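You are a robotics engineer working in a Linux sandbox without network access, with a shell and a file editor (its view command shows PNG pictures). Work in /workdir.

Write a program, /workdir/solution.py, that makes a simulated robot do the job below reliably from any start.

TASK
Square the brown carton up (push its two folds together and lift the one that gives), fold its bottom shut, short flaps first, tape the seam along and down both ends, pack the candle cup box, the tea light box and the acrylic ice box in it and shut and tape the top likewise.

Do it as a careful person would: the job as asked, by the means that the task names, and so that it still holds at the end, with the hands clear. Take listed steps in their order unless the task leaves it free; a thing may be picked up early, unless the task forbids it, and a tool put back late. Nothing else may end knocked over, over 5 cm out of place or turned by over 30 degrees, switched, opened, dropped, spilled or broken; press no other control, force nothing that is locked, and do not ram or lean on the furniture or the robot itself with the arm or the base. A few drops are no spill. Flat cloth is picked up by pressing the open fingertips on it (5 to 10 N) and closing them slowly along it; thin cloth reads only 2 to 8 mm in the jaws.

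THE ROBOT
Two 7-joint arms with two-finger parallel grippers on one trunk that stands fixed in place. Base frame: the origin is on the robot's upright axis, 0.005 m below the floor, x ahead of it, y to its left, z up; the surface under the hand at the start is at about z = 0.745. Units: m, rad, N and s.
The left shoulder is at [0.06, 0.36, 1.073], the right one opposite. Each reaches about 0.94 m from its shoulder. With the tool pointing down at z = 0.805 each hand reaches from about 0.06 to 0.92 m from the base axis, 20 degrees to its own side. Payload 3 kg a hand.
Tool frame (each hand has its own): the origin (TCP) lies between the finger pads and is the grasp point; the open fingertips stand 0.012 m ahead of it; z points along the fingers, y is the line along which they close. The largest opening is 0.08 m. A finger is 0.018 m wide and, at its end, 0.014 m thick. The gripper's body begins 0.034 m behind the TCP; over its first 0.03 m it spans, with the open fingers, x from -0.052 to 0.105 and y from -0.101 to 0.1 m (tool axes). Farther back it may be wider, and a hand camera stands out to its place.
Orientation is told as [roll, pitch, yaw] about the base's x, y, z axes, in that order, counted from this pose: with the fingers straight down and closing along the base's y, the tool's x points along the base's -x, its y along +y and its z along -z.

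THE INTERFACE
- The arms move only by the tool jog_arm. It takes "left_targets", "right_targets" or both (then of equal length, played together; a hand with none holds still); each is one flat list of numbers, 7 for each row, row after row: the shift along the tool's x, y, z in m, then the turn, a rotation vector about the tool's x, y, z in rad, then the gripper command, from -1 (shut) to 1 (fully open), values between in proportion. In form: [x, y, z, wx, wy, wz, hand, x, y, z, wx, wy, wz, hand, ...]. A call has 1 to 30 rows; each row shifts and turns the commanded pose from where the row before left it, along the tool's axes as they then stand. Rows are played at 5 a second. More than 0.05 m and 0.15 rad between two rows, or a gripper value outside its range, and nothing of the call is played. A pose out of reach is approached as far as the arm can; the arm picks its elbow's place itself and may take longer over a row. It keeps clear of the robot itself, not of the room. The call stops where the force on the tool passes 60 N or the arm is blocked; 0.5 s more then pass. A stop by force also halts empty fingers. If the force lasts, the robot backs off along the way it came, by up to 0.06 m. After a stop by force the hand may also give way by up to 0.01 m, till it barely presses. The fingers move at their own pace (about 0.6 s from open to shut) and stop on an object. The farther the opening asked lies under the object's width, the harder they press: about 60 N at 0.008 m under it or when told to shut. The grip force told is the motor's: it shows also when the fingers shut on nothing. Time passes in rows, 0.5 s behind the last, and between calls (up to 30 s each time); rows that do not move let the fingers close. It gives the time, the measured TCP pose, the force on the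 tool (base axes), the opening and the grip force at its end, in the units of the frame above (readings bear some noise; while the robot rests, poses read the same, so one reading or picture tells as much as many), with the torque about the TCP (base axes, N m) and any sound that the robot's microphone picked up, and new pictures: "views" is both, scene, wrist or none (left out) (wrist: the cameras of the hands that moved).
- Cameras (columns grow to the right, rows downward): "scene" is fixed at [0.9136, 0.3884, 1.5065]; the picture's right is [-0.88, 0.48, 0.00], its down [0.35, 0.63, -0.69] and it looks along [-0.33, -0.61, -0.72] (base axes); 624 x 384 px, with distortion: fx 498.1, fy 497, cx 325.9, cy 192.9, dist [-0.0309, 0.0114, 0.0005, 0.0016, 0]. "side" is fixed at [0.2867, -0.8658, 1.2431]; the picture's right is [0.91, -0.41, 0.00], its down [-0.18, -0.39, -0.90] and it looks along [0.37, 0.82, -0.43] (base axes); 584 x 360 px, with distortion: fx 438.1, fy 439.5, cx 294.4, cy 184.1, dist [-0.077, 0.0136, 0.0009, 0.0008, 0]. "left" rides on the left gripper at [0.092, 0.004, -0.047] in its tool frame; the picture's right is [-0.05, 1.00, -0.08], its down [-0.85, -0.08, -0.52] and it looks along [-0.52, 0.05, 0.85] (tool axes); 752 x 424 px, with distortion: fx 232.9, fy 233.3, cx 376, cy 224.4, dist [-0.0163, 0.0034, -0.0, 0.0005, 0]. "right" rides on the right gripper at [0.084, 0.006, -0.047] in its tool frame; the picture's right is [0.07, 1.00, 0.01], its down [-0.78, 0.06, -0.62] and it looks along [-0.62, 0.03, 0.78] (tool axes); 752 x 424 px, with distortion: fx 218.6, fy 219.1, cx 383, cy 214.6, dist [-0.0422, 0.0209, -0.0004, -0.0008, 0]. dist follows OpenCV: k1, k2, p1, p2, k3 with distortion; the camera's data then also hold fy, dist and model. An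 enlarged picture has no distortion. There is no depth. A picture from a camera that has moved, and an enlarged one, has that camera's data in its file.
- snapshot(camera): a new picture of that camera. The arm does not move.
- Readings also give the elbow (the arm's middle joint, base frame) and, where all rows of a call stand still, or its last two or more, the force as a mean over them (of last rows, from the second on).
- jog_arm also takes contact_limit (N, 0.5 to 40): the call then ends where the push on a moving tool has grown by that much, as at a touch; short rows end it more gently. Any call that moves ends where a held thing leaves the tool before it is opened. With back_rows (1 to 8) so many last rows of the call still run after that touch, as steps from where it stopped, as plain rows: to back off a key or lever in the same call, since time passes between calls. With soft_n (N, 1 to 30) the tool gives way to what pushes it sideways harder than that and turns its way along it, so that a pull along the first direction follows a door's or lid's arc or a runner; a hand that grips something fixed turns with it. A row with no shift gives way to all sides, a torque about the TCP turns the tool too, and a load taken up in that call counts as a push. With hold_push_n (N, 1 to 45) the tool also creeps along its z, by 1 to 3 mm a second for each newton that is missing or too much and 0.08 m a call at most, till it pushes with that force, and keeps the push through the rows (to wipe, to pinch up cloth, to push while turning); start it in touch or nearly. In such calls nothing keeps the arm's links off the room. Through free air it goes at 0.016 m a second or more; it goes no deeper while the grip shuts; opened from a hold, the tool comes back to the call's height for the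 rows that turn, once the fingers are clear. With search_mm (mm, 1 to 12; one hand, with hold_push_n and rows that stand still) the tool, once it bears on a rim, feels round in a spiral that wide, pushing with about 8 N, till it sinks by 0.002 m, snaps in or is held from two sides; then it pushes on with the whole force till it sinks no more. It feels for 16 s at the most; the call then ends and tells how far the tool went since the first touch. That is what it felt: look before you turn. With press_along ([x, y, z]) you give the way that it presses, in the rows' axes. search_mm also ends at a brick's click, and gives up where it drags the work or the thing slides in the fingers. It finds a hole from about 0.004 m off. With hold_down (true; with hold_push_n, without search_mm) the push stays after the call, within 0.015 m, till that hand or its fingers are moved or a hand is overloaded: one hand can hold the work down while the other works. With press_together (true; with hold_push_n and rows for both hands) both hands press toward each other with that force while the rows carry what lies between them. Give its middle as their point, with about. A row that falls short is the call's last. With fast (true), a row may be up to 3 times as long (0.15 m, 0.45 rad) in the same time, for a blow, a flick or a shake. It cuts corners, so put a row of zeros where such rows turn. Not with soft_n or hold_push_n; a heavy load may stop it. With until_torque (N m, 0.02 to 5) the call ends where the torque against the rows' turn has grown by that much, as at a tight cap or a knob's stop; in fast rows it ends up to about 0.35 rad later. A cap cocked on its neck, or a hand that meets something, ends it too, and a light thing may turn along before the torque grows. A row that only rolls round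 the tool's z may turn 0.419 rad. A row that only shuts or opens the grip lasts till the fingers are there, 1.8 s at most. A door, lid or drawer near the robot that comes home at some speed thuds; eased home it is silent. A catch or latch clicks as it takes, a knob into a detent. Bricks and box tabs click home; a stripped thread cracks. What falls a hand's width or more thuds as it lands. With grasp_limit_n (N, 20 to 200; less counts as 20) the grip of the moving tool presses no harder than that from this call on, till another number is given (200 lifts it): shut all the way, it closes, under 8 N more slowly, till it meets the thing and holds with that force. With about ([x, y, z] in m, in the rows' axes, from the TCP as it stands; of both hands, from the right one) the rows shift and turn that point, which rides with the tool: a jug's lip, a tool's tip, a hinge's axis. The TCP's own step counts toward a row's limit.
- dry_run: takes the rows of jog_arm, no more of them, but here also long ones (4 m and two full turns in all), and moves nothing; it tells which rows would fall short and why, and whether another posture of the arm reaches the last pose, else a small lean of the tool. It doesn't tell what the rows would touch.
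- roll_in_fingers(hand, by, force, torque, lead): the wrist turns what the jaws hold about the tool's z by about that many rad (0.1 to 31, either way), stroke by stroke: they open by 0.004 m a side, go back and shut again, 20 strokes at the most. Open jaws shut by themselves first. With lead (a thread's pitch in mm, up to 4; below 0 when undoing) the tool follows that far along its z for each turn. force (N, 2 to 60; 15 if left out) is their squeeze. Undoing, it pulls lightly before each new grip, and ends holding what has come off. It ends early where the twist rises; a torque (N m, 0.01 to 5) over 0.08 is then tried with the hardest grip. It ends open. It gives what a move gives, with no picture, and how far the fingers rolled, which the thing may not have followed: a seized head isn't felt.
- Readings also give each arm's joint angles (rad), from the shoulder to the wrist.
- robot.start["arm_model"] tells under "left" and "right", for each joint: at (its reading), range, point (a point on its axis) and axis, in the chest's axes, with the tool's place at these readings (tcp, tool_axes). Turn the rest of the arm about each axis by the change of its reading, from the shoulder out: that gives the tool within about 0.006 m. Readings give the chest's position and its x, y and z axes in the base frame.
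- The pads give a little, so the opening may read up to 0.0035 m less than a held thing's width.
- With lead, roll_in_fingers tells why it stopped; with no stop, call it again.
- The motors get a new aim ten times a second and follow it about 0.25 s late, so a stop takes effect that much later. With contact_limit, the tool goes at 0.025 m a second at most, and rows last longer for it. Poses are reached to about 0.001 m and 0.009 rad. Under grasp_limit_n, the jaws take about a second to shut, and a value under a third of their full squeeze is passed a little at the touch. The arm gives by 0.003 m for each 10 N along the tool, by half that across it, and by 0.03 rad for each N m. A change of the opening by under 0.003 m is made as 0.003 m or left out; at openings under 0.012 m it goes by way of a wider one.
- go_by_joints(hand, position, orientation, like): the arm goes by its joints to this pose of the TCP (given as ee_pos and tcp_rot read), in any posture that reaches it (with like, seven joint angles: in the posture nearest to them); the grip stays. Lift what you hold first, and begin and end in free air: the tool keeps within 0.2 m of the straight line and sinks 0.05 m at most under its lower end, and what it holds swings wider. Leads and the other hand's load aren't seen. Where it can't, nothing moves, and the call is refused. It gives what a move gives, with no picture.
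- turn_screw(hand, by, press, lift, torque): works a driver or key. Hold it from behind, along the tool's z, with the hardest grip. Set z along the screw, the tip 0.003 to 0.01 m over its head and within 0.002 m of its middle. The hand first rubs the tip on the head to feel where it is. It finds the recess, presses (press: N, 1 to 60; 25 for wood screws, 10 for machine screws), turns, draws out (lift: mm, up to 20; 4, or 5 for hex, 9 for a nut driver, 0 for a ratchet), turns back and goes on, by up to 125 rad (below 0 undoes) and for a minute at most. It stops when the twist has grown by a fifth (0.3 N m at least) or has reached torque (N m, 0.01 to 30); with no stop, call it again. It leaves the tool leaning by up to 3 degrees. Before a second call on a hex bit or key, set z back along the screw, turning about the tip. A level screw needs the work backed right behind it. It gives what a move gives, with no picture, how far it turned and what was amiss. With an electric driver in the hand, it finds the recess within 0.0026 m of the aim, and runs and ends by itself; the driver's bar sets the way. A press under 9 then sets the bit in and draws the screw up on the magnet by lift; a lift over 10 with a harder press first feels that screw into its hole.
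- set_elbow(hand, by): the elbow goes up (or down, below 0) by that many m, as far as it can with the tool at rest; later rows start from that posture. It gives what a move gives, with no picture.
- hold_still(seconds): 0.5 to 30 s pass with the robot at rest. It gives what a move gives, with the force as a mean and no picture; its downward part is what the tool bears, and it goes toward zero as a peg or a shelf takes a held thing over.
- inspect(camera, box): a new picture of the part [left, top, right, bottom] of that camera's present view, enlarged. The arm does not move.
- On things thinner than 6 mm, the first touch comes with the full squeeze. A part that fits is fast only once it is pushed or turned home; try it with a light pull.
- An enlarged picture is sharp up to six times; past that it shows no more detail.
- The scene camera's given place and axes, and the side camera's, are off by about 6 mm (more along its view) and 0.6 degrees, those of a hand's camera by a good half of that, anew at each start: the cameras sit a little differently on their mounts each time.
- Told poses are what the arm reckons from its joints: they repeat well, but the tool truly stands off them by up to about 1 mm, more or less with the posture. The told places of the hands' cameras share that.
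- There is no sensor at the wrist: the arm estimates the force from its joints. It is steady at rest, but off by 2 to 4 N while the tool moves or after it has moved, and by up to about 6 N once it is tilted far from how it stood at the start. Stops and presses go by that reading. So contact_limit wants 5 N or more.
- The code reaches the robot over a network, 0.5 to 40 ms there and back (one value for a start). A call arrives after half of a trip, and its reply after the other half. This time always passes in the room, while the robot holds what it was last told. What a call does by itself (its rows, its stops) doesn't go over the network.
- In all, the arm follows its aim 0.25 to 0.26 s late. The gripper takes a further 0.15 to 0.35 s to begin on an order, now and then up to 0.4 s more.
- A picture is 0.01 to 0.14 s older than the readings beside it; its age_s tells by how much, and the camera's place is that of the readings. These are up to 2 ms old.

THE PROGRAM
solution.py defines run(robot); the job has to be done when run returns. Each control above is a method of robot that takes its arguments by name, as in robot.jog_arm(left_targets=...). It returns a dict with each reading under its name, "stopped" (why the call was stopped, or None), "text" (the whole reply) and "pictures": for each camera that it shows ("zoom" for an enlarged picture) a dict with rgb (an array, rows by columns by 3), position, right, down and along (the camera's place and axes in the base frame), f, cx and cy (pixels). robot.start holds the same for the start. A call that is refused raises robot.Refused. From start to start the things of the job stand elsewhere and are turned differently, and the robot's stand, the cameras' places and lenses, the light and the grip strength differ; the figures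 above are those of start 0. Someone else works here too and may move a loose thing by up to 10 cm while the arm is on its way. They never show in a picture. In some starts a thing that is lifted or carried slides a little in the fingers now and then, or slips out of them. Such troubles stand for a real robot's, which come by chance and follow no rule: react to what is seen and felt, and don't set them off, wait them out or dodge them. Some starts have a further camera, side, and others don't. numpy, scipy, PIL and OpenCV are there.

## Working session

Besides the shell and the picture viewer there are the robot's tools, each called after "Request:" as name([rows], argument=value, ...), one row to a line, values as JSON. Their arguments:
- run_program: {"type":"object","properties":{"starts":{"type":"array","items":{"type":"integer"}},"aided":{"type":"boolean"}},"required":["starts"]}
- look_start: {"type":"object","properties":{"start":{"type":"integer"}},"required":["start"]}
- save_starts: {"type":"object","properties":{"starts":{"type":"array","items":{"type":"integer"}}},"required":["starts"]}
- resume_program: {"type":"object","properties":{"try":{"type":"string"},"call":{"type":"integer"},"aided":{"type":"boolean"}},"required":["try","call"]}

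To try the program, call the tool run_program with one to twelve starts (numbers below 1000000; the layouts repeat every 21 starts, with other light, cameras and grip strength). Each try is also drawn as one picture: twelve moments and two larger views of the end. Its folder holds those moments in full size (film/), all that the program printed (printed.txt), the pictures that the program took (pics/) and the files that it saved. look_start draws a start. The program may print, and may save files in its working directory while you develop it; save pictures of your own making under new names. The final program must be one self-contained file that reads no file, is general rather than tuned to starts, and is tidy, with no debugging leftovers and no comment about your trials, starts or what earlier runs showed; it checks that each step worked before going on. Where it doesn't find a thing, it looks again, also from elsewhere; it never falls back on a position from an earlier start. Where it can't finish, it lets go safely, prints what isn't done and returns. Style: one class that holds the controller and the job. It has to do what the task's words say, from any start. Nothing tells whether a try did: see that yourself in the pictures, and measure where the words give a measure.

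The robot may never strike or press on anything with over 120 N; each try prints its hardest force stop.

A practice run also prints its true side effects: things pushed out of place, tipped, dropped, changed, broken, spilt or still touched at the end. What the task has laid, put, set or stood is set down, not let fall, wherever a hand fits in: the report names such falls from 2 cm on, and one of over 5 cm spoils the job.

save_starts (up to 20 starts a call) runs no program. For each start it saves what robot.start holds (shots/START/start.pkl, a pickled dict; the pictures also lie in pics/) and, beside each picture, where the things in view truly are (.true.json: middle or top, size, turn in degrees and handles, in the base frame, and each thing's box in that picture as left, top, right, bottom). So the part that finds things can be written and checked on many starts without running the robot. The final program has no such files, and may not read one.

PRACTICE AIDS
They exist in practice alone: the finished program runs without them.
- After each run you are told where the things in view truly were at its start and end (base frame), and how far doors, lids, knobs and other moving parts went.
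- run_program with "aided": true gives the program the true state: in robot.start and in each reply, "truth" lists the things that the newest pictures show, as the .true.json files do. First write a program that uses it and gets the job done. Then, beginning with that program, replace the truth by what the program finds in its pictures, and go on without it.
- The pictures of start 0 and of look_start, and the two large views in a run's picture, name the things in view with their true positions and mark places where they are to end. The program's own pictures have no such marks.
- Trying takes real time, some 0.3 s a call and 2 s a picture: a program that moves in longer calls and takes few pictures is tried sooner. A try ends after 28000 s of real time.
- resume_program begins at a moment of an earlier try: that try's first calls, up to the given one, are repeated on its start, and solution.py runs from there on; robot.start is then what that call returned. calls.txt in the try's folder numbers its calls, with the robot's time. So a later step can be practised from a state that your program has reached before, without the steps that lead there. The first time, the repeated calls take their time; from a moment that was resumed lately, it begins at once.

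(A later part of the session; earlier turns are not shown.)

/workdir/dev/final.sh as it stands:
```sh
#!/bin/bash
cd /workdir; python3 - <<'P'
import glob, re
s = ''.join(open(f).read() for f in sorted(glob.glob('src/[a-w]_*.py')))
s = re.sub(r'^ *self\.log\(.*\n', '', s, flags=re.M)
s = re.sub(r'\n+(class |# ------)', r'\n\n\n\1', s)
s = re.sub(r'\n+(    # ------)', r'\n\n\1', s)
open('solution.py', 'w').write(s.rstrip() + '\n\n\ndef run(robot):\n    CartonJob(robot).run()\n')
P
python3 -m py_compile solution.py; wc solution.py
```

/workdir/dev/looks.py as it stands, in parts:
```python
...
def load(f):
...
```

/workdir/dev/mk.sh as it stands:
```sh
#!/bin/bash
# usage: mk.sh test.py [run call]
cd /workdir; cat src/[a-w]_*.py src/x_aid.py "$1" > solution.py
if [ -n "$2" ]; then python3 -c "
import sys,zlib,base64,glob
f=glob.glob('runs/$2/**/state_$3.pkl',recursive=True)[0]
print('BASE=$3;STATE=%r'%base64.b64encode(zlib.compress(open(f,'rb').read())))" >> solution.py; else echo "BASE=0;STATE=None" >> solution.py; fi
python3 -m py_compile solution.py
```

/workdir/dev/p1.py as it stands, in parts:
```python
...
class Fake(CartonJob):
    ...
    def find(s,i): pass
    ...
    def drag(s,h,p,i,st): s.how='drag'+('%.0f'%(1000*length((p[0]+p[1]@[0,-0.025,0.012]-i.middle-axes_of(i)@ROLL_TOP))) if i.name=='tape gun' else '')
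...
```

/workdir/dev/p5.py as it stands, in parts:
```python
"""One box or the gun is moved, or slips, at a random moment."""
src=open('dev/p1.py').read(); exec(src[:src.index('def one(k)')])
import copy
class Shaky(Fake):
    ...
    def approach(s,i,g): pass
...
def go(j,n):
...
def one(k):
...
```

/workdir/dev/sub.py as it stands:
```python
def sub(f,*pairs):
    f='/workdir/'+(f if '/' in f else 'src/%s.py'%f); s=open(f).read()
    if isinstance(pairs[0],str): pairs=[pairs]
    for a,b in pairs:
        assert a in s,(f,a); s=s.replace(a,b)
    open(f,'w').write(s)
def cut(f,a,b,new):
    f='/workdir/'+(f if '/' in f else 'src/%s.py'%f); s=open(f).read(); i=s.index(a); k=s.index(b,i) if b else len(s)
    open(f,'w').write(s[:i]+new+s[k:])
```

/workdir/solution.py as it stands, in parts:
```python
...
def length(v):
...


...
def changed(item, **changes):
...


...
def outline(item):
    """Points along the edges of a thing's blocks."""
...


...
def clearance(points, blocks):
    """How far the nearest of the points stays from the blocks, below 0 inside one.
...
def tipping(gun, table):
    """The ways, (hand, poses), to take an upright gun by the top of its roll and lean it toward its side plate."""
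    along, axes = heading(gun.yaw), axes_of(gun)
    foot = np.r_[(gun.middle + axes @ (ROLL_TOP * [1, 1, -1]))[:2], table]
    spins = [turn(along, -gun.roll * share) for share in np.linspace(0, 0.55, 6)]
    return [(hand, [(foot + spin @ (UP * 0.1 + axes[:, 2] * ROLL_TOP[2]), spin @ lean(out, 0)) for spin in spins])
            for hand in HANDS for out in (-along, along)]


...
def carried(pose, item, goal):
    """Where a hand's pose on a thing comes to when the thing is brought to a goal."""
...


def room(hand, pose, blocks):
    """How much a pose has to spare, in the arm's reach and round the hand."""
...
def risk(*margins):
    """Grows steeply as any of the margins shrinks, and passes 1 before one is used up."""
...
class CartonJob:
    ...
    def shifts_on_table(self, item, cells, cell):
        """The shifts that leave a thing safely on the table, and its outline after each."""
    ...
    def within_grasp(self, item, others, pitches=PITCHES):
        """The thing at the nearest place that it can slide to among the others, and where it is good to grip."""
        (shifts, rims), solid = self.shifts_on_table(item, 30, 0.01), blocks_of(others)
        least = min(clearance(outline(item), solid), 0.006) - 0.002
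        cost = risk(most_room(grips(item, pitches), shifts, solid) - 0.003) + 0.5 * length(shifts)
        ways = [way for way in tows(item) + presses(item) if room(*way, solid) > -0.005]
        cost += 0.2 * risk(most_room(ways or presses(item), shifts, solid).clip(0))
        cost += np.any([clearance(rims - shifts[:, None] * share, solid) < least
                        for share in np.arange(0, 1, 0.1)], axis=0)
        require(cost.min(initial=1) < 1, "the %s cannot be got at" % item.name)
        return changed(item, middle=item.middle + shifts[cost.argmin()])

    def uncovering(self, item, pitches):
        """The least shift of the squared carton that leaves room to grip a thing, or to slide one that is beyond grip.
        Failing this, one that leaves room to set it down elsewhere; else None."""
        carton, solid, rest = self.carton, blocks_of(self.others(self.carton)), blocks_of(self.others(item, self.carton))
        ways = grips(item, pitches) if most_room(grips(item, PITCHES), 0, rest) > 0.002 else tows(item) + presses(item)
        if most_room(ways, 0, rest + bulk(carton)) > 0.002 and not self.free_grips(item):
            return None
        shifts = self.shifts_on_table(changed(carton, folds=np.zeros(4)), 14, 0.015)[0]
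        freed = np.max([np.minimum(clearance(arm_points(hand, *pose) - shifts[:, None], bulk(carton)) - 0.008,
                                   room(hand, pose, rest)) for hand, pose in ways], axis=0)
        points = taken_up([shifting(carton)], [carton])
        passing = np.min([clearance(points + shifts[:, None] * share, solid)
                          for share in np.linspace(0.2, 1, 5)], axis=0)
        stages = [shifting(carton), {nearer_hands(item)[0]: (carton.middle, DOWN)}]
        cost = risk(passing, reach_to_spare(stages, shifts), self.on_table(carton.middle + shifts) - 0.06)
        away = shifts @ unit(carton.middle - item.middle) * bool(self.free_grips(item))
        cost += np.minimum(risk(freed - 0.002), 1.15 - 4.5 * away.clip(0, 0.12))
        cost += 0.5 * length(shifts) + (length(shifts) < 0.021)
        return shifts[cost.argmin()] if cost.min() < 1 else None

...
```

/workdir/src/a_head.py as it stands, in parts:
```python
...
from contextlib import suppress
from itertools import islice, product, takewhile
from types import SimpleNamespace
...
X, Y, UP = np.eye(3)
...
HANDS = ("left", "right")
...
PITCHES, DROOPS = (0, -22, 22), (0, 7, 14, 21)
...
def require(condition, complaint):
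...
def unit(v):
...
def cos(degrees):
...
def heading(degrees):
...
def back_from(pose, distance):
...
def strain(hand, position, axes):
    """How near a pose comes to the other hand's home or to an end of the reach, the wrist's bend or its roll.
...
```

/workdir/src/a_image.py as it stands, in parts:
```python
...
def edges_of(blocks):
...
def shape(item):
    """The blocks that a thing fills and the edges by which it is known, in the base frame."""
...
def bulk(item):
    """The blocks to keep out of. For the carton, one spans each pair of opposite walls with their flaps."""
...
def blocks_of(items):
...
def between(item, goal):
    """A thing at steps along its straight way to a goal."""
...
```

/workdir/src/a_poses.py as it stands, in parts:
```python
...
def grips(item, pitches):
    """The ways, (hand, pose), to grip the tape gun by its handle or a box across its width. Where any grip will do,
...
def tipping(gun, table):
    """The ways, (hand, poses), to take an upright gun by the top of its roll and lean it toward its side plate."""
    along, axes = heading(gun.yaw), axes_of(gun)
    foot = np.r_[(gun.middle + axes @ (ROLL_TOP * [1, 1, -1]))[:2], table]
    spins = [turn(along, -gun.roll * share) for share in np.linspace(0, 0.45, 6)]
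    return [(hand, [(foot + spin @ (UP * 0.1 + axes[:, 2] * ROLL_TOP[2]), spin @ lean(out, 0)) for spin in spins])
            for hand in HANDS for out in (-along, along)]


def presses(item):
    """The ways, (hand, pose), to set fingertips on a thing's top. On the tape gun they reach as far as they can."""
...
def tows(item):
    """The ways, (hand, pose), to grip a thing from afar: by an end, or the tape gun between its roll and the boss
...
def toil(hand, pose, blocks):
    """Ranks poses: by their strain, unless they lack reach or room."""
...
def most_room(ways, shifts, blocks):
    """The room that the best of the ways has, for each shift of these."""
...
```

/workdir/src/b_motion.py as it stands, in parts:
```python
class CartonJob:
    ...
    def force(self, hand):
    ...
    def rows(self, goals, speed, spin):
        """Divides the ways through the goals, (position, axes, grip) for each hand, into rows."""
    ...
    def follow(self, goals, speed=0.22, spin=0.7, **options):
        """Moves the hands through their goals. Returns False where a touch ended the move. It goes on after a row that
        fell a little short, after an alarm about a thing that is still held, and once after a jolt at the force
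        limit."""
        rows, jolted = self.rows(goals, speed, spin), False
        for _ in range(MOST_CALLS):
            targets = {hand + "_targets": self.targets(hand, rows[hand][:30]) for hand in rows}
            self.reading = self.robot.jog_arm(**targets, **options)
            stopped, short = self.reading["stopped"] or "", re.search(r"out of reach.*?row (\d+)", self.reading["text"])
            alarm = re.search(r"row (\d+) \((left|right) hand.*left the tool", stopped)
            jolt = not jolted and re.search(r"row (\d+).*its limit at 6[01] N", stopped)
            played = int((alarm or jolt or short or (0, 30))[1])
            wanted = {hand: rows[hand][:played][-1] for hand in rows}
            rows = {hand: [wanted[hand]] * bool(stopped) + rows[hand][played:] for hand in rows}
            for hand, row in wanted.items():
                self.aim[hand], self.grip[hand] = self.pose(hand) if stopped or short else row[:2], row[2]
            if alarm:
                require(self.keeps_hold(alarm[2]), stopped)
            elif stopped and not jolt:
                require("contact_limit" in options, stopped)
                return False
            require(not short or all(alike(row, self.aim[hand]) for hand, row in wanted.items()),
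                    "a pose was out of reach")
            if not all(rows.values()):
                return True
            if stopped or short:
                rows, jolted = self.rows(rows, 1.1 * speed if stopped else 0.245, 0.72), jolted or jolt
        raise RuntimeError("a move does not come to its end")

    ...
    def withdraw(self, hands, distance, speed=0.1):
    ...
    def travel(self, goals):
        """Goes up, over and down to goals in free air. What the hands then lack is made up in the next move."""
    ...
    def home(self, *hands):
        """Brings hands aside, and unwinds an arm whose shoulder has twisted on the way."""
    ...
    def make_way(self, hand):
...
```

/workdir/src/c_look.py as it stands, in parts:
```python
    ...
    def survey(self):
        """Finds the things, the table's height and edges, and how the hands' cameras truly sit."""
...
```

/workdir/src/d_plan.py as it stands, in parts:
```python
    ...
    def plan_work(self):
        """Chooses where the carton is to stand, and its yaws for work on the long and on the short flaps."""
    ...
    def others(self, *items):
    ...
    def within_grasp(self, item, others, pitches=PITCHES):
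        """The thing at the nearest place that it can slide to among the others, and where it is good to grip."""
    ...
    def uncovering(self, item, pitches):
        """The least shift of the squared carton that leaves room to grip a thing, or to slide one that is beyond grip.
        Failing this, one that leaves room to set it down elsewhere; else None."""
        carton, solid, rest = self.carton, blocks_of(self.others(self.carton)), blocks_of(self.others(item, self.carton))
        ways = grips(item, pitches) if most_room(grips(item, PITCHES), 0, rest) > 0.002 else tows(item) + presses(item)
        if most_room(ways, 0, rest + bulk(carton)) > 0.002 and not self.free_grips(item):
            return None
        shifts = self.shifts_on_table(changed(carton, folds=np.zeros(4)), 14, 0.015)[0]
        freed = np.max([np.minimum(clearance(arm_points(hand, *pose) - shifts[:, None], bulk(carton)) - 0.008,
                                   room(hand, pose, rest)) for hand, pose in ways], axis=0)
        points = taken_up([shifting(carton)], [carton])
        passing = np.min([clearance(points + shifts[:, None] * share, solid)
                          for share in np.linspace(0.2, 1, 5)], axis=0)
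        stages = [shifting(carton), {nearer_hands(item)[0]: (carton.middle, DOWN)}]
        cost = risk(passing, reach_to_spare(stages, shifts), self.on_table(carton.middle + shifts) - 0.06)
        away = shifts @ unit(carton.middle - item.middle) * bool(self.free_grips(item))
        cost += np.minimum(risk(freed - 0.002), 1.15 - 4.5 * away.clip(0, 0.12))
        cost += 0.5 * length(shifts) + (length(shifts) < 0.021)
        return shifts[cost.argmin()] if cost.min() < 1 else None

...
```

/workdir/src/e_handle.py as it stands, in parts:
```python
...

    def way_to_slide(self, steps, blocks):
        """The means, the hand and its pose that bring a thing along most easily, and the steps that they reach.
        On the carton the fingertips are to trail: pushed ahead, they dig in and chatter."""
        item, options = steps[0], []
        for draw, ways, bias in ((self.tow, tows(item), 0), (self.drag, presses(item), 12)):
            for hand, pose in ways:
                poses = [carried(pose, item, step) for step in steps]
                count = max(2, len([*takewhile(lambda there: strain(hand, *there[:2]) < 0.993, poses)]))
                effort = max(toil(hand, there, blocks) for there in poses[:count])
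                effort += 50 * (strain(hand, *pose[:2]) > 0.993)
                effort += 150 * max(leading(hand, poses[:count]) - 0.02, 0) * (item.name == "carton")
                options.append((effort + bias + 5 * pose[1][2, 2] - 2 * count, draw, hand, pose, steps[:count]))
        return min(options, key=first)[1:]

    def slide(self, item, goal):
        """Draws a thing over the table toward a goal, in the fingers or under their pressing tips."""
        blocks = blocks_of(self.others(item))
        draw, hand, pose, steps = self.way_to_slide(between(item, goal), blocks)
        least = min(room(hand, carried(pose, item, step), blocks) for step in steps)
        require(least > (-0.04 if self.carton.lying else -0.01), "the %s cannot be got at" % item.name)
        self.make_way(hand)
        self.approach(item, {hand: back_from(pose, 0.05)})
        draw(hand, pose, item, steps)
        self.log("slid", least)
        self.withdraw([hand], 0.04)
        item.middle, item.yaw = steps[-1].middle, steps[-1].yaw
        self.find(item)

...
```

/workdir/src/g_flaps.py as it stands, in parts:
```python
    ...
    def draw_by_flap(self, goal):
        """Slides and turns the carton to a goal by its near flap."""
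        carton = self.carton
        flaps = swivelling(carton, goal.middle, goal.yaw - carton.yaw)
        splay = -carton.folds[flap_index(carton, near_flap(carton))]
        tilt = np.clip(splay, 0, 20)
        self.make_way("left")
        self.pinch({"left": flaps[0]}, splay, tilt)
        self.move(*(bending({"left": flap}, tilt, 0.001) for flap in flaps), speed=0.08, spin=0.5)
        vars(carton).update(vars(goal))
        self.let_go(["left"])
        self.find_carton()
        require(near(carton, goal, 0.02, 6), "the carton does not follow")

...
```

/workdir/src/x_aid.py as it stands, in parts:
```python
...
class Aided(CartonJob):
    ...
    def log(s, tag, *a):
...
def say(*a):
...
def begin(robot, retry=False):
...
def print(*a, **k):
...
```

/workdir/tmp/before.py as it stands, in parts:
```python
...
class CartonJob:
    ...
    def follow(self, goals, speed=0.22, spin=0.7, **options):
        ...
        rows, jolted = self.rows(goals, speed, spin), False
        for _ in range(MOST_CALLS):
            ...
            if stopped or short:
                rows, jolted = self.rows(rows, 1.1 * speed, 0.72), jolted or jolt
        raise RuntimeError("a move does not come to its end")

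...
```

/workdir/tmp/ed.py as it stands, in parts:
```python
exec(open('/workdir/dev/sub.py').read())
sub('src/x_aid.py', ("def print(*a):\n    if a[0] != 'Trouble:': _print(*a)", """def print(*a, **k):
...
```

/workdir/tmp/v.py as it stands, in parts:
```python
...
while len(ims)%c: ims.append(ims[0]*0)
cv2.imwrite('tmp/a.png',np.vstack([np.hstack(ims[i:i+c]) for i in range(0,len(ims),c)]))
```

```bash
cd /workdir && cut -c1-170 runs/134_start164/log.txt | head -30
```

```text
431 found: carton at [0.559 0.016 0.784] -539.6 ang 91.8 support 0.57 twist right 0.69
431 carton: at [0.559 0.016 0.784] -539.6 ang 91.7 folds [85. 47. 85. 40.] || 
434 found: tape gun at [ 0.485 -0.582  0.754] 74.4 support 0.61
436 approach: tape gun at [ 0.485 -0.582  0.754] 74.4 | there at [ 0.483 -0.582  0.754] 74.8 | gain 0.00 support 0.60
  [441] ["right hand out of reach, approached as far as the arm can: row 2 (row 2: the arm would meet the robot's body; short by 0.012 m and 0.0 rad)"] [ 1.5  0.8 -1.3  2
  [442] ["right hand out of reach, approached as far as the arm can: row 1 (row 1: the arm would meet the robot's body; short by 0.015 m and 0.0 rad)"] [ 1.5  0.8 -1.3  2
  [443] ["right hand out of reach, approached as far as the arm can: row 1 (row 1: the arm would meet the robot's body; short by 0.016 m and 0.0 rad)"] [ 1.5  0.8 -1.3  2
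  [444] ["right hand out of reach, approached as far as the arm can: row 1 (row 1: the arm would meet the robot's body; short by 0.016 m and 0.0 rad)"] [ 1.5  0.8 -1.3  2
  [445] ["right hand out of reach, approached as far as the arm can: row 1 (row 1: the arm would meet the robot's body; short by 0.016 m and 0.0 rad)"] [ 1.5  0.8 -1.3  2
  [446] ["right hand out of reach, approached as far as the arm can: row 1 (row 1: the arm would meet the robot's body; short by 0.016 m and 0.0 rad)"] [ 1.5  0.8 -1.3  2
  [447] ["right hand out of reach, approached as far as the arm can: row 1 (row 1: the arm would meet the robot's body; short by 0.016 m and 0.0 rad)"] [ 1.5  0.8 -1.3  2
  [448] ["right hand out of reach, approached as far as the arm can: row 1 (row 1: the arm would meet the robot's body; short by 0.016 m and 0.0 rad)"] [ 1.5  0.8 -1.3  2
  [449] ["right hand out of reach, approached as far as the arm can: row 1 (row 1: the arm would meet the robot's body; short by 0.016 m and 0.0 rad)"] [ 1.5  0.8 -1.3  2
  [450] ["right hand out of reach, approached as far as the arm can: row 1 (row 1: the arm would meet the robot's body; short by 0.016 m and 0.0 rad)"] [ 1.5  0.8 -1.3  2
  [451] ["right hand out of reach, approached as far as the arm can: row 1 (row 1: the arm would meet the robot's body; short by 0.016 m and 0.0 rad)"] [ 1.5  0.8 -1.3  2
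  [452] ["right hand out of reach, approached as far as the arm can: row 1 (row 1: the arm would meet the robot's body; short by 0.016 m and 0.0 rad)"] [ 1.5  0.8 -1.3  2
  [453] ["right hand out of reach, approached as far as the arm can: row 1 (row 1: the arm would meet the robot's body; short by 0.016 m and 0.0 rad)"] [ 1.5  0.8 -1.3  2
  [454] ["right hand out of reach, approached as far as the arm can: row 1 (row 1: the arm would meet the robot's body; short by 0.016 m and 0.0 rad)"] [ 1.5  0.8 -1.3  2
  [455] ["right hand out of reach, approached as far as the arm can: row 1 (row 1: the arm would meet the robot's body; short by 0.016 m and 0.0 rad)"] [ 1.5  0.8 -1.3  2
  [456] ["right hand out of reach, approached as far as the arm can: row 1 (row 1: the arm would meet the robot's body; short by 0.016 m and 0.0 rad)"] [ 1.5  0.8 -1.3  2
  [457] ["right hand out of reach, approached as far as the arm can: row 1 (row 1: the arm would meet the robot's body; short by 0.016 m and 0.0 rad)"] [ 1.5  0.8 -1.3  2
  [458] ["right hand out of reach, approached as far as the arm can: row 1 (row 1: the arm would meet the robot's body; short by 0.016 m and 0.0 rad)"] [ 1.5  0.8 -1.3  2
  [459] ["right hand out of reach, approached as far as the arm can: row 1 (row 1: the arm would meet the robot's body; short by 0.016 m and 0.0 rad)"] [ 1.5  0.8 -1.3  2
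  [460] ["right hand out of reach, approached as far as the arm can: row 1 (row 1: the arm would meet the robot's body; short by 0.016 m and 0.0 rad)"] [ 1.5  0.8 -1.3  2
  [461] ["right hand out of reach, approached as far as the arm can: row 1 (row 1: the arm would meet the robot's body; short by 0.016 m and 0.0 rad)"] [ 1.5  0.8 -1.3  2
  [462] ["right hand out of reach, approached as far as the arm can: row 1 (row 1: the arm would meet the robot's body; short by 0.016 m and 0.0 rad)"] [ 1.5  0.8 -1.3  2
  [463] ["right hand out of reach, approached as far as the arm can: row 1 (row 1: the arm would meet the robot's body; short by 0.016 m and 0.0 rad)"] [ 1.5  0.8 -1.3  2
  [464] ["right hand out of reach, approached as far as the arm can: row 1 (row 1: the arm would meet the robot's body; short by 0.016 m and 0.0 rad)"] [ 1.5  0.8 -1.3  2
  [465] ["right hand out of reach, approached as far as the arm can: row 1 (row 1: the arm would meet the robot's body; short by 0.016 m and 0.0 rad)"] [ 1.5  0.8 -1.3  2
  [466] ["right hand out of reach, approached as far as the arm can: row 1 (row 1: the arm would meet the robot's body; short by 0.016 m and 0.0 rad)"] [ 1.5  0.8 -1.3  2
```

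```bash
cd /workdir && cat > tmp/e.py <<'E'
exec(open('dev/sub.py').read())
sub('b_motion', "self.rows(rows, 1.1 * speed, 0.72)", "self.rows(rows, 1.1 * speed if stopped else 0.245, 0.72)")
sub('a_poses', "np.linspace(0, 0.55, 6)", "np.linspace(0, 0.45, 6)")
E
python3 tmp/e.py; cat > dev/dead.py <<'E'
src=open('dev/p5.py').read(); exec(src[:src.rindex('def one(k)')])
ims=[]
for f in sorted(glob.glob('tmp/dead_*.pkl')):
    m,st=pickle.load(open(f,'rb')); j=Shaky.__new__(Shaky); vars(j).update(st); j.txt=''
    im=np.full((300,370,3),255,np.uint8); px=lambda P:(int((0.55-P[1])/0.003),int((1.15-P[0])/0.003))
    for n,o in j.table_edges: cv2.line(im,px(n*o+np.cross(UP,n)*2),px(n*o-np.cross(UP,n)*2),(255,0,0))
    for i in j.others():
        for a,b in edges_of(shape(i)[0]): cv2.line(im,px(a),px(b),(0,0,255) if i is j.boxes[0] else (0,100,0))
    cv2.putText(im,f[9:-4],(4,16),0,0.5,(0,0,255),1); ims.append(im); b=j.boxes[0]; rest=blocks_of(j.others(b,j.carton))
    t='grip %.3f %.3f slide %.3f %.3f'%(most_room(grips(b,PITCHES),0,[]),most_room(grips(b,PITCHES),0,rest),most_room(tows(b)+presses(b),0,rest),most_room(tows(b)+presses(b),0,rest+bulk(j.carton)))
    try: go(j,m); ok='ok'
    except RuntimeError: ok='FAIL'
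    print(f[9:-4],t,ok,j.txt[:90])
while len(ims)%4: ims.append(ims[0]*0)
cv2.imwrite('tmp/a.png',np.vstack([np.hstack(ims[i:i+4]) for i in range(0,len(ims),4)]))
E
OMP_NUM_THREADS=1 python3 dev/dead.py
```

```text
28_7_1_0 grip 0.119 0.119 slide 0.142 0.004 FAIL  !the tea light box cannot be got at !the tea light box cannot be got at !the tea light bo
29_7_1_0 grip 0.122 -0.033 slide 0.037 0.037 FAIL  !the tea light box cannot be got at !the tea light box cannot be got at !the tea light bo
29_8_2_0 grip -0.005 -0.005 slide 0.045 0.018 FAIL  !the acrylic ice box cannot be got at !the acrylic ice box cannot be got at !the acrylic 
46_6_1_0 grip 0.098 -0.011 slide -0.002 -0.002 FAIL  !the candle cup box cannot be got at !the candle cup box cannot be got at !the candle cup
46_8_1_1 grip 0.143 0.143 slide 0.141 -0.015 FAIL  !the acrylic ice box cannot be got at !the acrylic ice box cannot be got at !the acrylic 
51_7_1_0 grip 0.117 -0.017 slide 0.022 0.022 FAIL  !the tea light box cannot be got at !the tea light box cannot be got at !the tea light bo
51_7_1_1 grip 0.118 -0.017 slide 0.042 0.042 FAIL  !the tea light box cannot be got at !the tea light box cannot be got at !the tea light bo
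56_6_1_1 grip 0.033 -0.018 slide 0.014 0.014 FAIL  !the candle cup box cannot be got at !the candle cup box cannot be got at !the candle cup
57_8_1_1 grip -0.018 -0.018 slide 0.008 0.008 FAIL  !the acrylic ice box cannot be got at !the acrylic ice box cannot be got at !the acrylic 
61_7_1_1 grip 0.104 -0.008 slide 0.019 0.017 FAIL  !the tea light box cannot be got at !the tea light box cannot be got at !the tea light bo
```

View /workdir/tmp/a.png

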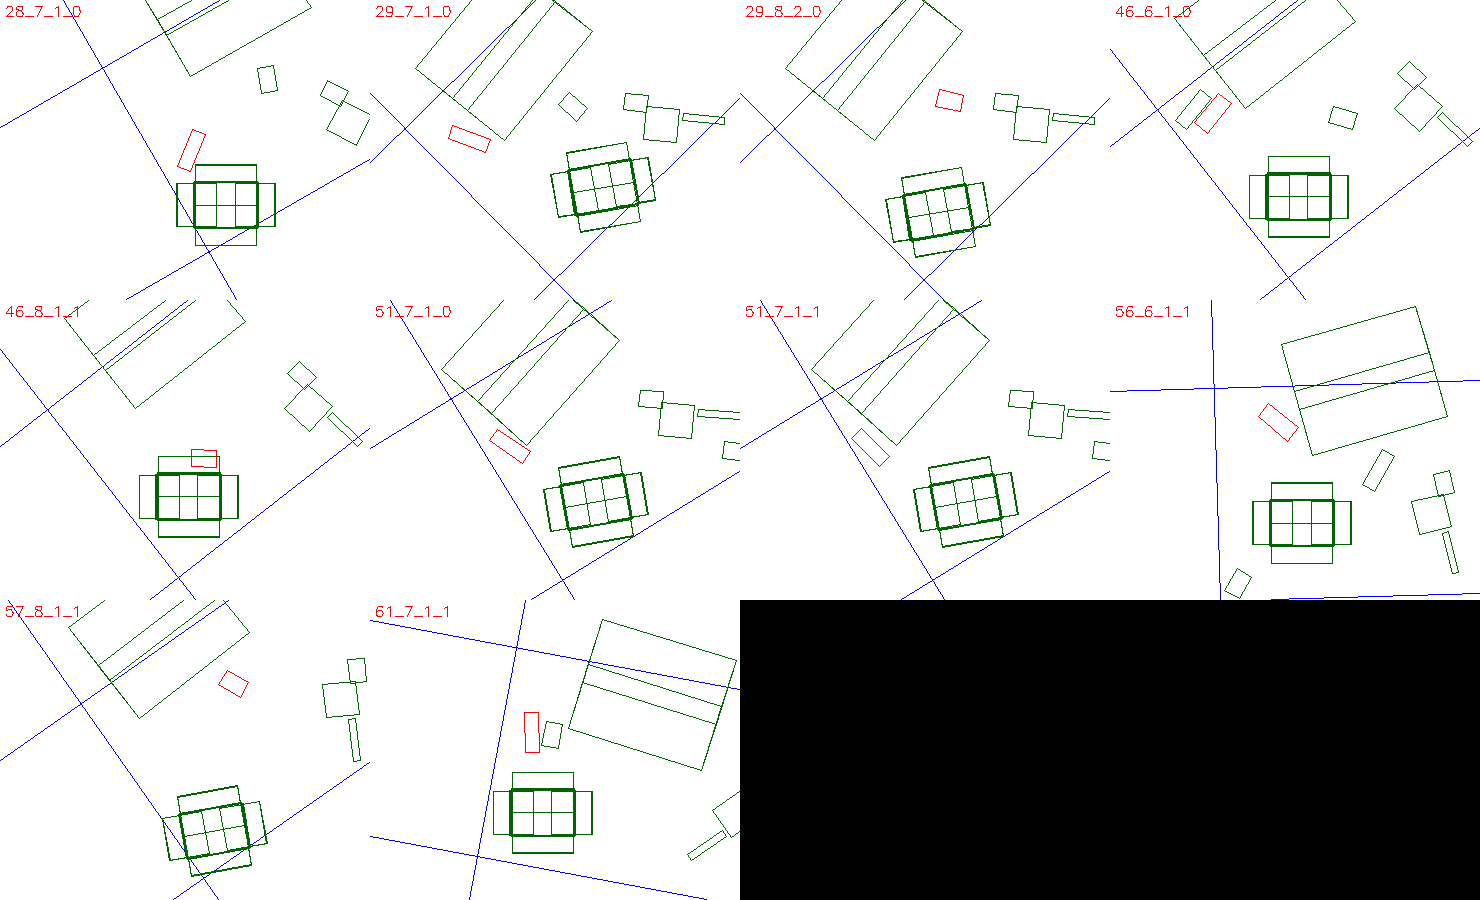

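```bash
cd /workdir && cat > tmp/e.py <<'E'
exec(open('dev/sub.py').read())
cut('d_plan', '''        """The thing at the nearest place that it can slide to''', "\n    def uncovering", '''        """The thing at the nearest place that it can slide to among the others, and where it is good to grip.
        It is turned only if need be."""
        solid = blocks_of(others)
        least = min(clearance(outline(item), solid), 0.006) - 0.002
        ways = [way for way in tows(item) + presses(item) if room(*way, solid) > -0.005] or presses(item)
        for by in (0, 45, -45, 90, -90):
            turned = changed(item, yaw=item.yaw + by)
            shifts = self.shifts_on_table(turned, 30, 0.01)[0]
            ends = [(hand, carried(pose, item, turned)) for hand, pose in ways]
            cost = risk(most_room(grips(turned, pitches), shifts, solid) - 0.003) + 0.5 * length(shifts)
            cost += 0.2 * risk(most_room(ends, shifts, solid).clip(0))
            for share in np.linspace(0.1, 1, 10):
                rim = outline(changed(item, yaw=item.yaw + by * share))
                cost += clearance(rim + shifts[:, None] * share, solid) < least
            if cost.min(initial=1) < 1:
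                return changed(turned, middle=item.middle + shifts[cost.argmin()])
        raise RuntimeError("the %s cannot be got at" % item.name)
''')
E
python3 tmp/e.py; OMP_NUM_THREADS=1 python3 dev/dead.py; OMP_NUM_THREADS=1 python3 tmp/p.py | head -1; dev/final.sh; awk 'length>120{print FILENAME": "FNR}' solution.py
```

```text
28_7_1_0 grip 0.119 0.119 slide 0.142 0.004 FAIL  !the tea light box cannot be got at !the tea light box cannot be got at !the tea light bo
29_7_1_0 grip 0.122 -0.033 slide 0.037 0.037 FAIL  !the tea light box cannot be got at !the tea light box cannot be got at !the tea light bo
29_8_2_0 grip -0.005 -0.005 slide 0.045 0.018 FAIL  !the acrylic ice box cannot be got at !the acrylic ice box cannot be got at !the acrylic 
46_6_1_0 grip 0.098 -0.011 slide -0.002 -0.002 FAIL  !the candle cup box cannot be got at !the candle cup box cannot be got at !the candle cup
46_8_1_1 grip 0.143 0.143 slide 0.141 -0.015 FAIL  !the acrylic ice box cannot be got at !the acrylic ice box cannot be got at !the acrylic 
51_7_1_0 grip 0.117 -0.017 slide 0.022 0.022 FAIL  !the tea light box cannot be got at !the tea light box cannot be got at !the tea light bo
51_7_1_1 grip 0.118 -0.017 slide 0.042 0.042 FAIL  !the tea light box cannot be got at !the tea light box cannot be got at !the tea light bo
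56_6_1_1 grip 0.033 -0.018 slide 0.014 0.014 FAIL  !the candle cup box cannot be got at !the candle cup box cannot be got at !the candle cup
57_8_1_1 grip -0.018 -0.018 slide 0.008 0.008 FAIL  !the acrylic ice box cannot be got at !the acrylic ice box cannot be got at !the acrylic 
61_7_1_1 grip 0.104 -0.008 slide 0.019 0.017 FAIL  !the tea light box cannot be got at !the tea light box cannot be got at !the tea light bo
[ 0.8625 -0.0193  0.7576] 79.67208561795438 [ 0.   -0.21  0.  ]
  2100  13198 110221 solution.py
solution.py: 1310
```

```bash
cd /workdir && cat > tmp/d.py <<'E'
src=open('dev/p5.py').read(); exec(src[:src.rindex('def one(k)')])
for f in sorted(glob.glob('tmp/dead_*.pkl')):
    m,st=pickle.load(open(f,'rb')); j=Shaky.__new__(Shaky); vars(j).update(st); b=j.boxes[0]; bl=blocks_of(j.others(b))
    try: g=j.within_grasp(b,j.others(b))
    except RuntimeError: print(f,'no goal'); continue
    d,h,p,st=j.way_to_slide(between(b,g),bl)
    print(f[9:-4],(g.middle-b.middle)[:2],g.yaw-b.yaw,d.__name__,h,len(st),len(between(b,g)),np.round([1000*room(h,carried(p,b,s),bl) for s in st]))
E
OMP_NUM_THREADS=1 python3 tmp/d.py
```

```text
28_7_1_0 [0.06 0.08] 0.0 tow right 5 5 [-49. -29. -24. -12.   3.]
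29_7_1_0 [-0.12 -0.03] 0.0 tow left 6 6 [-19.  -4.  11.  26.  41.  51.]
29_8_2_0 [-0.24  0.3 ] 0.0 drag right 14 14 [ 18.  -1.  -7.  -8.  -8.  -4.  -5.  -3.  -1. -15.  -5.   3.  -3.  19.]
46_6_1_0 [-0.08 -0.01] 0.0 tow left 4 4 [-14.   4.  17.  30.]
46_8_1_1 [-0.01 -0.18] 0.0 tow right 8 8 [-60. -55. -57. -37. -11.  14.  40.  37.]
51_7_1_0 [-0.09 -0.03] 0.0 tow left 5 5 [  0.  13.  -3. -15. -24.]
51_7_1_1 [-0.07 -0.05] 0.0 tow left 4 4 [ 11.  17.  -7. -28.]
56_6_1_1 [-0.02  0.08] 0.0 tow left 4 4 [-44. -43. -24. -10.]
57_8_1_1 [-0.15 -0.16] 0.0 drag right 9 9 [  8.  -8.  -2.   8. -22.  -2. -22.   9.  27.]
61_7_1_1 [0.03 0.04] 0.0 tow left 3 3 [-12.  -8.  -9.]
```

```bash
cd /workdir && cat > tmp/e.py <<'E'
exec(open('dev/sub.py').read())
sub('e_handle', '''    def way_to_slide(self''', '''    def passable(self, hand, poses, blocks):
        return min(room(hand, pose, blocks) for pose in poses) > (-0.04 if self.carton.lying else -0.01)

    def way_to_slide(self''')
cut('e_handle', "                count = max(2, len([*takewhile", "                effort += 150 *", '''                good = [strain(hand, *there[:2]) < 0.993 and self.passable(hand, [there], blocks) for there in poses]
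                count = max(2, [*good, False].index(False))
                effort = max(toil(hand, there, blocks) for there in poses[:count])
                effort += 50 * (not good[0]) + 100 * (not self.passable(hand, poses[:count], blocks))
''')
cut('e_handle', "        least = min(room(hand, carried(pose, item, step)", "        self.make_way(hand)\n        self.approach(item, {hand: back_from", '''        require(self.passable(hand, [carried(pose, item, step) for step in steps], blocks),
                "the %s cannot be got at" % item.name)
''')
sub('e_handle', 'self.log("slid", least)', 'self.log("slid", min(room(hand, carried(pose, item, step), blocks) for step in steps))')
sub('a_head', "islice, product, takewhile", "islice, product")
sub('d_plan', '''        carton, solid, rest = self.carton, blocks_of(self.others(self.carton)), blocks_of(self.others(item, self.carton))
''', '''        carton = self.carton
        solid, rest = blocks_of(self.others(carton)), blocks_of(self.others(item, carton))
''')
E
python3 tmp/e.py; grep -c takewhile src/*.py | grep -v :0; OMP_NUM_THREADS=1 python3 dev/dead.py
```

```text
28_7_1_0 grip 0.119 0.119 slide 0.142 0.004 ok  tea(drag 10cm)
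29_7_1_0 grip 0.122 -0.033 slide 0.037 0.037 ok  tea(drag 12cm)
29_8_2_0 grip -0.005 -0.005 slide 0.045 0.018 ok  acr(drag !-8 24cm)
46_6_1_0 grip 0.098 -0.011 slide -0.002 -0.002 ok  can(drag !-2 8cm)
46_8_1_1 grip 0.143 0.143 slide 0.141 -0.015 FAIL  !the acrylic ice box cannot be got at !the acrylic ice box cannot be got at !the acrylic 
51_7_1_0 grip 0.117 -0.017 slide 0.022 0.022 ok  tea(tow22 !-3 5cm)
51_7_1_1 grip 0.118 -0.017 slide 0.042 0.042 ok  tea(tow22 !-7 6cm)
56_6_1_1 grip 0.033 -0.018 slide 0.014 0.014 ok  can(drag 8cm)
57_8_1_1 grip -0.018 -0.018 slide 0.008 0.008 ok  acr(drag !-8 8cm)
61_7_1_1 grip 0.104 -0.008 slide 0.019 0.017 ok  tea(drag 5cm)
```

```bash
cd /workdir && rm tmp/dead_*; (OMP_NUM_THREADS=1 nohup sh -c "python3 dev/p1.py > tmp/p1.txt 2>&1; python3 dev/p5.py 63 105 0 0 0 0 0 > tmp/p5.txt 2>&1" >/dev/null 2>&1 &) ; cat > dev/t_press.py <<'E'

def run(robot):
    s = begin(robot); s.snaps = False
    try:
        s.survey(); s.plan_work()
        for box in s.boxes:
            for tilt, across in ((35, 1), (20, 1), (35, -1), (35, 0), (0, 1)):
                s.find(box); blocks = blocks_of(s.others(box)); options = []
                for hand, pose in presses(box):
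                    if abs(-pose[1][2, 2] - cos(tilt)) > 0.01: continue
                    out = -unit(pose[1][:, 2] * [1, 1, 0]) if tilt else heading(box.yaw + 90)
                    for d in ([out * across] if across and tilt else [out, -out] if across else [heading(box.yaw), -heading(box.yaw)]):
                        goal = changed(box, middle=box.middle + d * 0.04, yaw=box.yaw + 20 * (not across))
                        options.append((toil(hand, pose, blocks) + toil(hand, carried(pose, box, goal), blocks) + 99 * (clearance(outline(goal), blocks) < 0.003), hand, pose, goal))
                e, hand, pose, goal = min(options, key=first)
                if e > 5: say('skip', box.name, tilt, across); continue
                s.make_way(hand); s.travel({hand: back_from(pose, 0.05)})
                s.drag(hand, pose, box, between(box, goal)); f = s.force(hand); s.withdraw([hand], 0.04)
                box.middle, box.yaw = goal.middle, goal.yaw; s.find(box)
                say('RESULT', box.name, tilt, across, hand, np.round(1000 * (box.middle - goal.middle)), round(box.yaw - goal.yaw), box.size, f)
        s.home(*HANDS)
    except Exception: say(traceback.format_exc())
E
dev/mk.sh dev/t_press.py
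```

```text
(no output)
```

Request:
run_program(starts=[17,156])

```text
start 17: the program ran to its end; ended at 458 s after 171 calls; force stops 0; side effects: none; picture: runs/135_start17/film.png
truly, at the start (base frame, m): candle cup box middle [0.588, 0.131, 0.752], turned -18.0 degrees; brown carton inside top [0.522, -0.129, 0.802], turned -156.0 degrees; tea light box middle [0.403, 0.076, 0.75], turned 114.0 degrees; acrylic ice box middle [0.646, 0.025, 0.751], turned 23.0 degrees; brown carton left top flap middle [0.598, -0.233, 0.739], turned to 0.0 degrees (shut 90.0, open 0.0); brown carton front top flap middle [0.574, -0.247, 0.732], turned to 0.0 degrees (shut 90.0, open 0.0); brown carton back top flap middle [0.451, -0.302, 0.741], turned to 0.0 degrees (shut 90.0, open 0.0); brown carton left wall middle [0.565, -0.158, 0.739], turned to 2.0 degrees (shut 90.0, open 0.0); brown carton right top flap middle [0.424, -0.309, 0.735], turned to -0.0 degrees (shut 90.0, open 0.0); brown carton back wall middle [0.416, -0.224, 0.741], turned to 178.0 degrees (shut 90.0, open 0.0); red tape gun middle [0.491, -0.492, 0.76], turned 54.0 degrees; brown carton right wall middle [0.391, -0.235, 0.735], turned to 2.0 degrees (shut 90.0, open 0.0); brown carton left bottom flap middle [0.532, -0.084, 0.739], turned to 0.0 degrees (shut 90.0, open 0.0); brown carton front bottom flap middle [0.506, -0.092, 0.732], turned to 0.0 degrees (shut 90.0, open 0.0); leaflet middle [0.832, -0.343, 0.863], turned -99.0 degrees; brown carton back bottom flap middle [0.382, -0.146, 0.741], turned to 0.0 degrees (shut 90.0, open 0.0)
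truly, at the end (base frame, m): candle cup box middle [0.552, 0.105, 0.752], turned 1.0 degrees; brown carton inside top [0.522, -0.129, 0.802], turned -156.0 degrees; tea light box middle [0.33, 0.075, 0.75], turned 134.0 degrees; acrylic ice box middle [0.692, 0.045, 0.751], turned 41.0 degrees; red tape gun middle [0.491, -0.492, 0.76], turned 54.0 degrees; brown carton back top flap middle [0.451, -0.302, 0.741], turned to 0.0 degrees (shut 90.0, open 0.0); brown carton right top flap middle [0.424, -0.309, 0.735], turned to -0.0 degrees (shut 90.0, open 0.0)
truly, parts that move: brown carton left top flap turns from 90 (shut) to 0 (open) degrees: 0 at the start, 0 to 0 on the way, 0 at the end; brown carton front top flap turns from 90 (shut) to 0 (open) degrees: 0 at the start, 0 to 0 on the way, 0 at the end; brown carton back top flap turns from 90 (shut) to 0 (open) degrees: 0 at the start, 0 to 0 on the way, 0 at the end; brown carton left wall turns from 90 (shut) to 0 (open) degrees: 2 at the start, 2 to 2 on the way, 2 at the end; brown carton right top flap turns from 90 (shut) to 0 (open) degrees: -0 at the start, -0 to -0 on the way, -0 at the end; brown carton back wall turns from 90 (shut) to 0 (open) degrees: 178 at the start, 178 to 178 on the way, 178 at the end; brown carton right wall turns from 90 (shut) to 0 (open) degrees: 2 at the start, 2 to 2 on the way, 2 at the end; brown carton left bottom flap turns from 90 (shut) to 0 (open) degrees: 0 at the start, 0 to 0 on the way, 0 at the end

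start 156: the program ran to its end; ended at 431 s after 166 calls; force stops 1, the hardest at 60 N; side effects: none; picture: runs/135_start156/film.png
truly, at the start (base frame, m): brown carton middle [0.708, -0.217, 0.737], turned -78.0 degrees; candle cup box middle [0.46, -0.111, 0.756], turned 132.0 degrees; brown carton inside top [0.665, -0.226, 0.806], turned -78.0 degrees; tea light box middle [0.517, -0.03, 0.754], turned -67.0 degrees; acrylic ice box middle [0.641, 0.012, 0.755], turned -65.0 degrees; brown carton back bottom flap middle [0.652, -0.366, 0.745], turned to 0.0 degrees (shut 90.0, open 0.0); brown carton front bottom flap middle [0.625, -0.234, 0.737], turned to 0.0 degrees (shut 90.0, open 0.0); brown carton right bottom flap middle [0.661, -0.392, 0.739], turned to -0.0 degrees (shut 90.0, open 0.0); brown carton left bottom flap middle [0.623, -0.206, 0.743], turned to 0.0 degrees (shut 90.0, open 0.0); brown carton back wall middle [0.735, -0.349, 0.745], turned to 178.0 degrees (shut 90.0, open 0.0); brown carton right wall middle [0.741, -0.376, 0.739], turned to 2.0 degrees (shut 90.0, open 0.0); brown carton left wall middle [0.703, -0.19, 0.743], turned to 2.0 degrees (shut 90.0, open 0.0); leaflet middle [0.935, 0.012, 0.868], turned -41.0 degrees; brown carton back top flap middle [0.819, -0.332, 0.745], turned to 0.0 degrees (shut 90.0, open 0.0); brown carton right top flap middle [0.82, -0.36, 0.739], turned to -0.0 degrees (shut 90.0, open 0.0); brown carton left top flap middle [0.782, -0.173, 0.743], turned to 0.0 degrees (shut 90.0, open 0.0)
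truly, at the end (base frame, m): brown carton middle [0.708, -0.217, 0.737], turned -78.0 degrees; candle cup box middle [0.349, -0.063, 0.756], turned 127.0 degrees; brown carton inside top [0.665, -0.226, 0.806], turned -78.0 degrees; tea light box middle [0.44, -0.035, 0.754], turned -49.0 degrees; acrylic ice box middle [0.6, 0.024, 0.755], turned -56.0 degrees; brown carton right bottom flap middle [0.661, -0.392, 0.739], turned to -0.0 degrees (shut 90.0, open 0.0); brown carton back bottom flap middle [0.652, -0.366, 0.745], turned to 0.0 degrees (shut 90.0, open 0.0); door lever middle [0.885, 0.616, 1.016], turned to -0.0 degrees (shut 0.0, open 40.0)
truly, parts that move: brown carton back bottom flap turns from 90 (shut) to 0 (open) degrees: 0 at the start, 0 to 0 on the way, 0 at the end; brown carton front bottom flap turns from 90 (shut) to 0 (open) degrees: 0 at the start, 0 to 0 on the way, 0 at the end; brown carton right bottom flap turns from 90 (shut) to 0 (open) degrees: -0 at the start, -0 to -0 on the way, -0 at the end; brown carton left bottom flap turns from 90 (shut) to 0 (open) degrees: 0 at the start, 0 to 0 on the way, 0 at the end; brown carton back wall turns from 90 (shut) to 0 (open) degrees: 178 at the start, 178 to 178 on the way, 178 at the end; brown carton right wall turns from 90 (shut) to 0 (open) degrees: 2 at the start, 2 to 2 on the way, 2 at the end; brown carton left wall turns from 90 (shut) to 0 (open) degrees: 2 at the start, 2 to 2 on the way, 2 at the end; brown carton back top flap turns from 90 (shut) to 0 (open) degrees: 0 at the start, 0 to 0 on the way, 0 at the end
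```

```bash
cd /workdir && grep -hv "found:\|stopped in row" runs/135_*/log.txt | cut -c1-170; cut -c1-200 tmp/p1.txt
```

```text
13 work: [ 0.544 -0.048  0.   ] {True: 10, False: -80} []
RESULT candle cup box 35 1 left [-38.  63.   0.] -19 (0.115, 0.052, 0.042) [0.7 2.1 2.8]
RESULT candle cup box 20 1 right [-2. -1.  0.] -1 (0.115, 0.052, 0.042) [-3.  -1.6  8.4]
RESULT candle cup box 35 -1 right [3. 2. 0.] 0 (0.115, 0.052, 0.042) [4.6 2.6 9.1]
RESULT candle cup box 35 0 right [ 2. -5.  0.] -4 (0.115, 0.052, 0.042) [-0.6 -1.1  9. ]
RESULT candle cup box 0 1 right [2. 3. 0.] -1 (0.115, 0.052, 0.042) [ 1.9 -0.3  6.9]
RESULT tea light box 35 1 left [2. 1. 0.] 0 (0.12, 0.042, 0.038) [1.5 0.2 6.3]
RESULT tea light box 20 1 right [-1. -1.  0.] 0 (0.12, 0.042, 0.038) [-2.9 -2.   9.6]
RESULT tea light box 35 -1 right [3. 1. 0.] 1 (0.12, 0.042, 0.038) [5.7 2.7 6.2]
RESULT tea light box 35 0 right [ 1. -1.  0.] -2 (0.12, 0.042, 0.038) [ 1.4 -1.6  8.3]
RESULT tea light box 0 1 right [3. 1. 0.] 0 (0.12, 0.042, 0.038) [ 0.7 -1.2  5.6]
RESULT acrylic ice box 35 1 left [3. 1. 0.] 1 (0.075, 0.05, 0.04) [3.6 1.  8.2]
RESULT acrylic ice box 20 1 right [38. 18.  0.] 1 (0.075, 0.05, 0.04) [0.8 0.7 0.4]
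RESULT acrylic ice box 35 -1 left [-0.  1.  0.] 0 (0.075, 0.05, 0.04) [-2.6 -0.5  5.1]
RESULT acrylic ice box 35 0 right [ 2. -6.  0.] -11 (0.075, 0.05, 0.04) [-0.1 -2.7  7.2]
RESULT acrylic ice box 0 1 right [2. 0. 0.] -1 (0.075, 0.05, 0.04) [4.6 2.8 7.3]
13 work: [0.56  0.016 0.   ] {True: 0, False: -90} []
RESULT candle cup box 35 1 right [-0.  2.  0.] 0 (0.115, 0.052, 0.042) [1.2 5.1 5.4]
RESULT candle cup box 20 1 left [-12. -40.   0.] 0 (0.115, 0.052, 0.042) [-0.8 -0.1  9. ]
RESULT candle cup box 35 -1 right [ 1. -1.  0.] 0 (0.115, 0.052, 0.042) [-1.6 -0.6  7. ]
RESULT candle cup box 35 0 right [ 3. -1.  0.] -3 (0.115, 0.052, 0.042) [3.5 2.1 7.1]
RESULT candle cup box 0 1 right [-0.  2.  0.] 0 (0.115, 0.052, 0.042) [-1.3  3.1  4.1]
RESULT tea light box 35 1 left [38. 17.  0.] 0 (0.12, 0.042, 0.038) [ 0.9 -1.5  3.2]
RESULT tea light box 20 1 right [-37. -17.   0.] 0 (0.12, 0.042, 0.038) [-1.9  0.4  1.5]
RESULT tea light box 35 -1 right [1. 1. 0.] 0 (0.12, 0.042, 0.038) [0.7 2.2 7. ]
RESULT tea light box 35 0 right [ 2. -1.  0.] -1 (0.12, 0.042, 0.038) [ 0.6 -1.6  8. ]
RESULT tea light box 0 1 right [7. 7. 0.] 0 (0.12, 0.042, 0.038) [1.8 2.5 7.9]
RESULT acrylic ice box 35 1 right [ 2. -0.  0.] 0 (0.075, 0.05, 0.04) [-2.7  4.4  7.4]
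RESULT acrylic ice box 20 1 left [-1. -0.  0.] 0 (0.075, 0.05, 0.04) [ 0.6 -3.1  5.1]
RESULT acrylic ice box 35 -1 right [-1. -0.  0.] 0 (0.075, 0.05, 0.04) [-0.3 -1.   7.9]
RESULT acrylic ice box 35 0 left [-1. -1.  0.] -2 (0.075, 0.05, 0.04) [-3.2  0.5 10.4]
RESULT acrylic ice box 0 1 left [-1.  1.  0.] 1 (0.075, 0.05, 0.04) [-2.   1.3  8.3]
multiprocessing.pool.RemoteTraceback: 
"""
Traceback (most recent call last):
  File "/workdir/dev/p1.py", line 43, in one
    j.make_room_to_open(); j.lay_out(); j.txt+=' |'; j.carton=changed(j.work.flat,angle=35.); j.fetch_gun(); j.squared=True; j.carton=j.standing(j.work.place,j.work.yaws[True],False,50.); j.txt+=' |';
                                                                                                                                                                                                        
  File "<string>", line 1653, in put_gun_back
AttributeError: 'Fake' object has no attribute 'slipped'
"""

The above exception was the direct cause of the following exception:

Traceback (most recent call last):
  File "/workdir/dev/p1.py", line 60, in <module>
    ims=Pool(2).map(one,[int(a) for a in sys.argv[1:]] or range(21),1)
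AttributeError: 'Fake' object has no attribute 'slipped'
```

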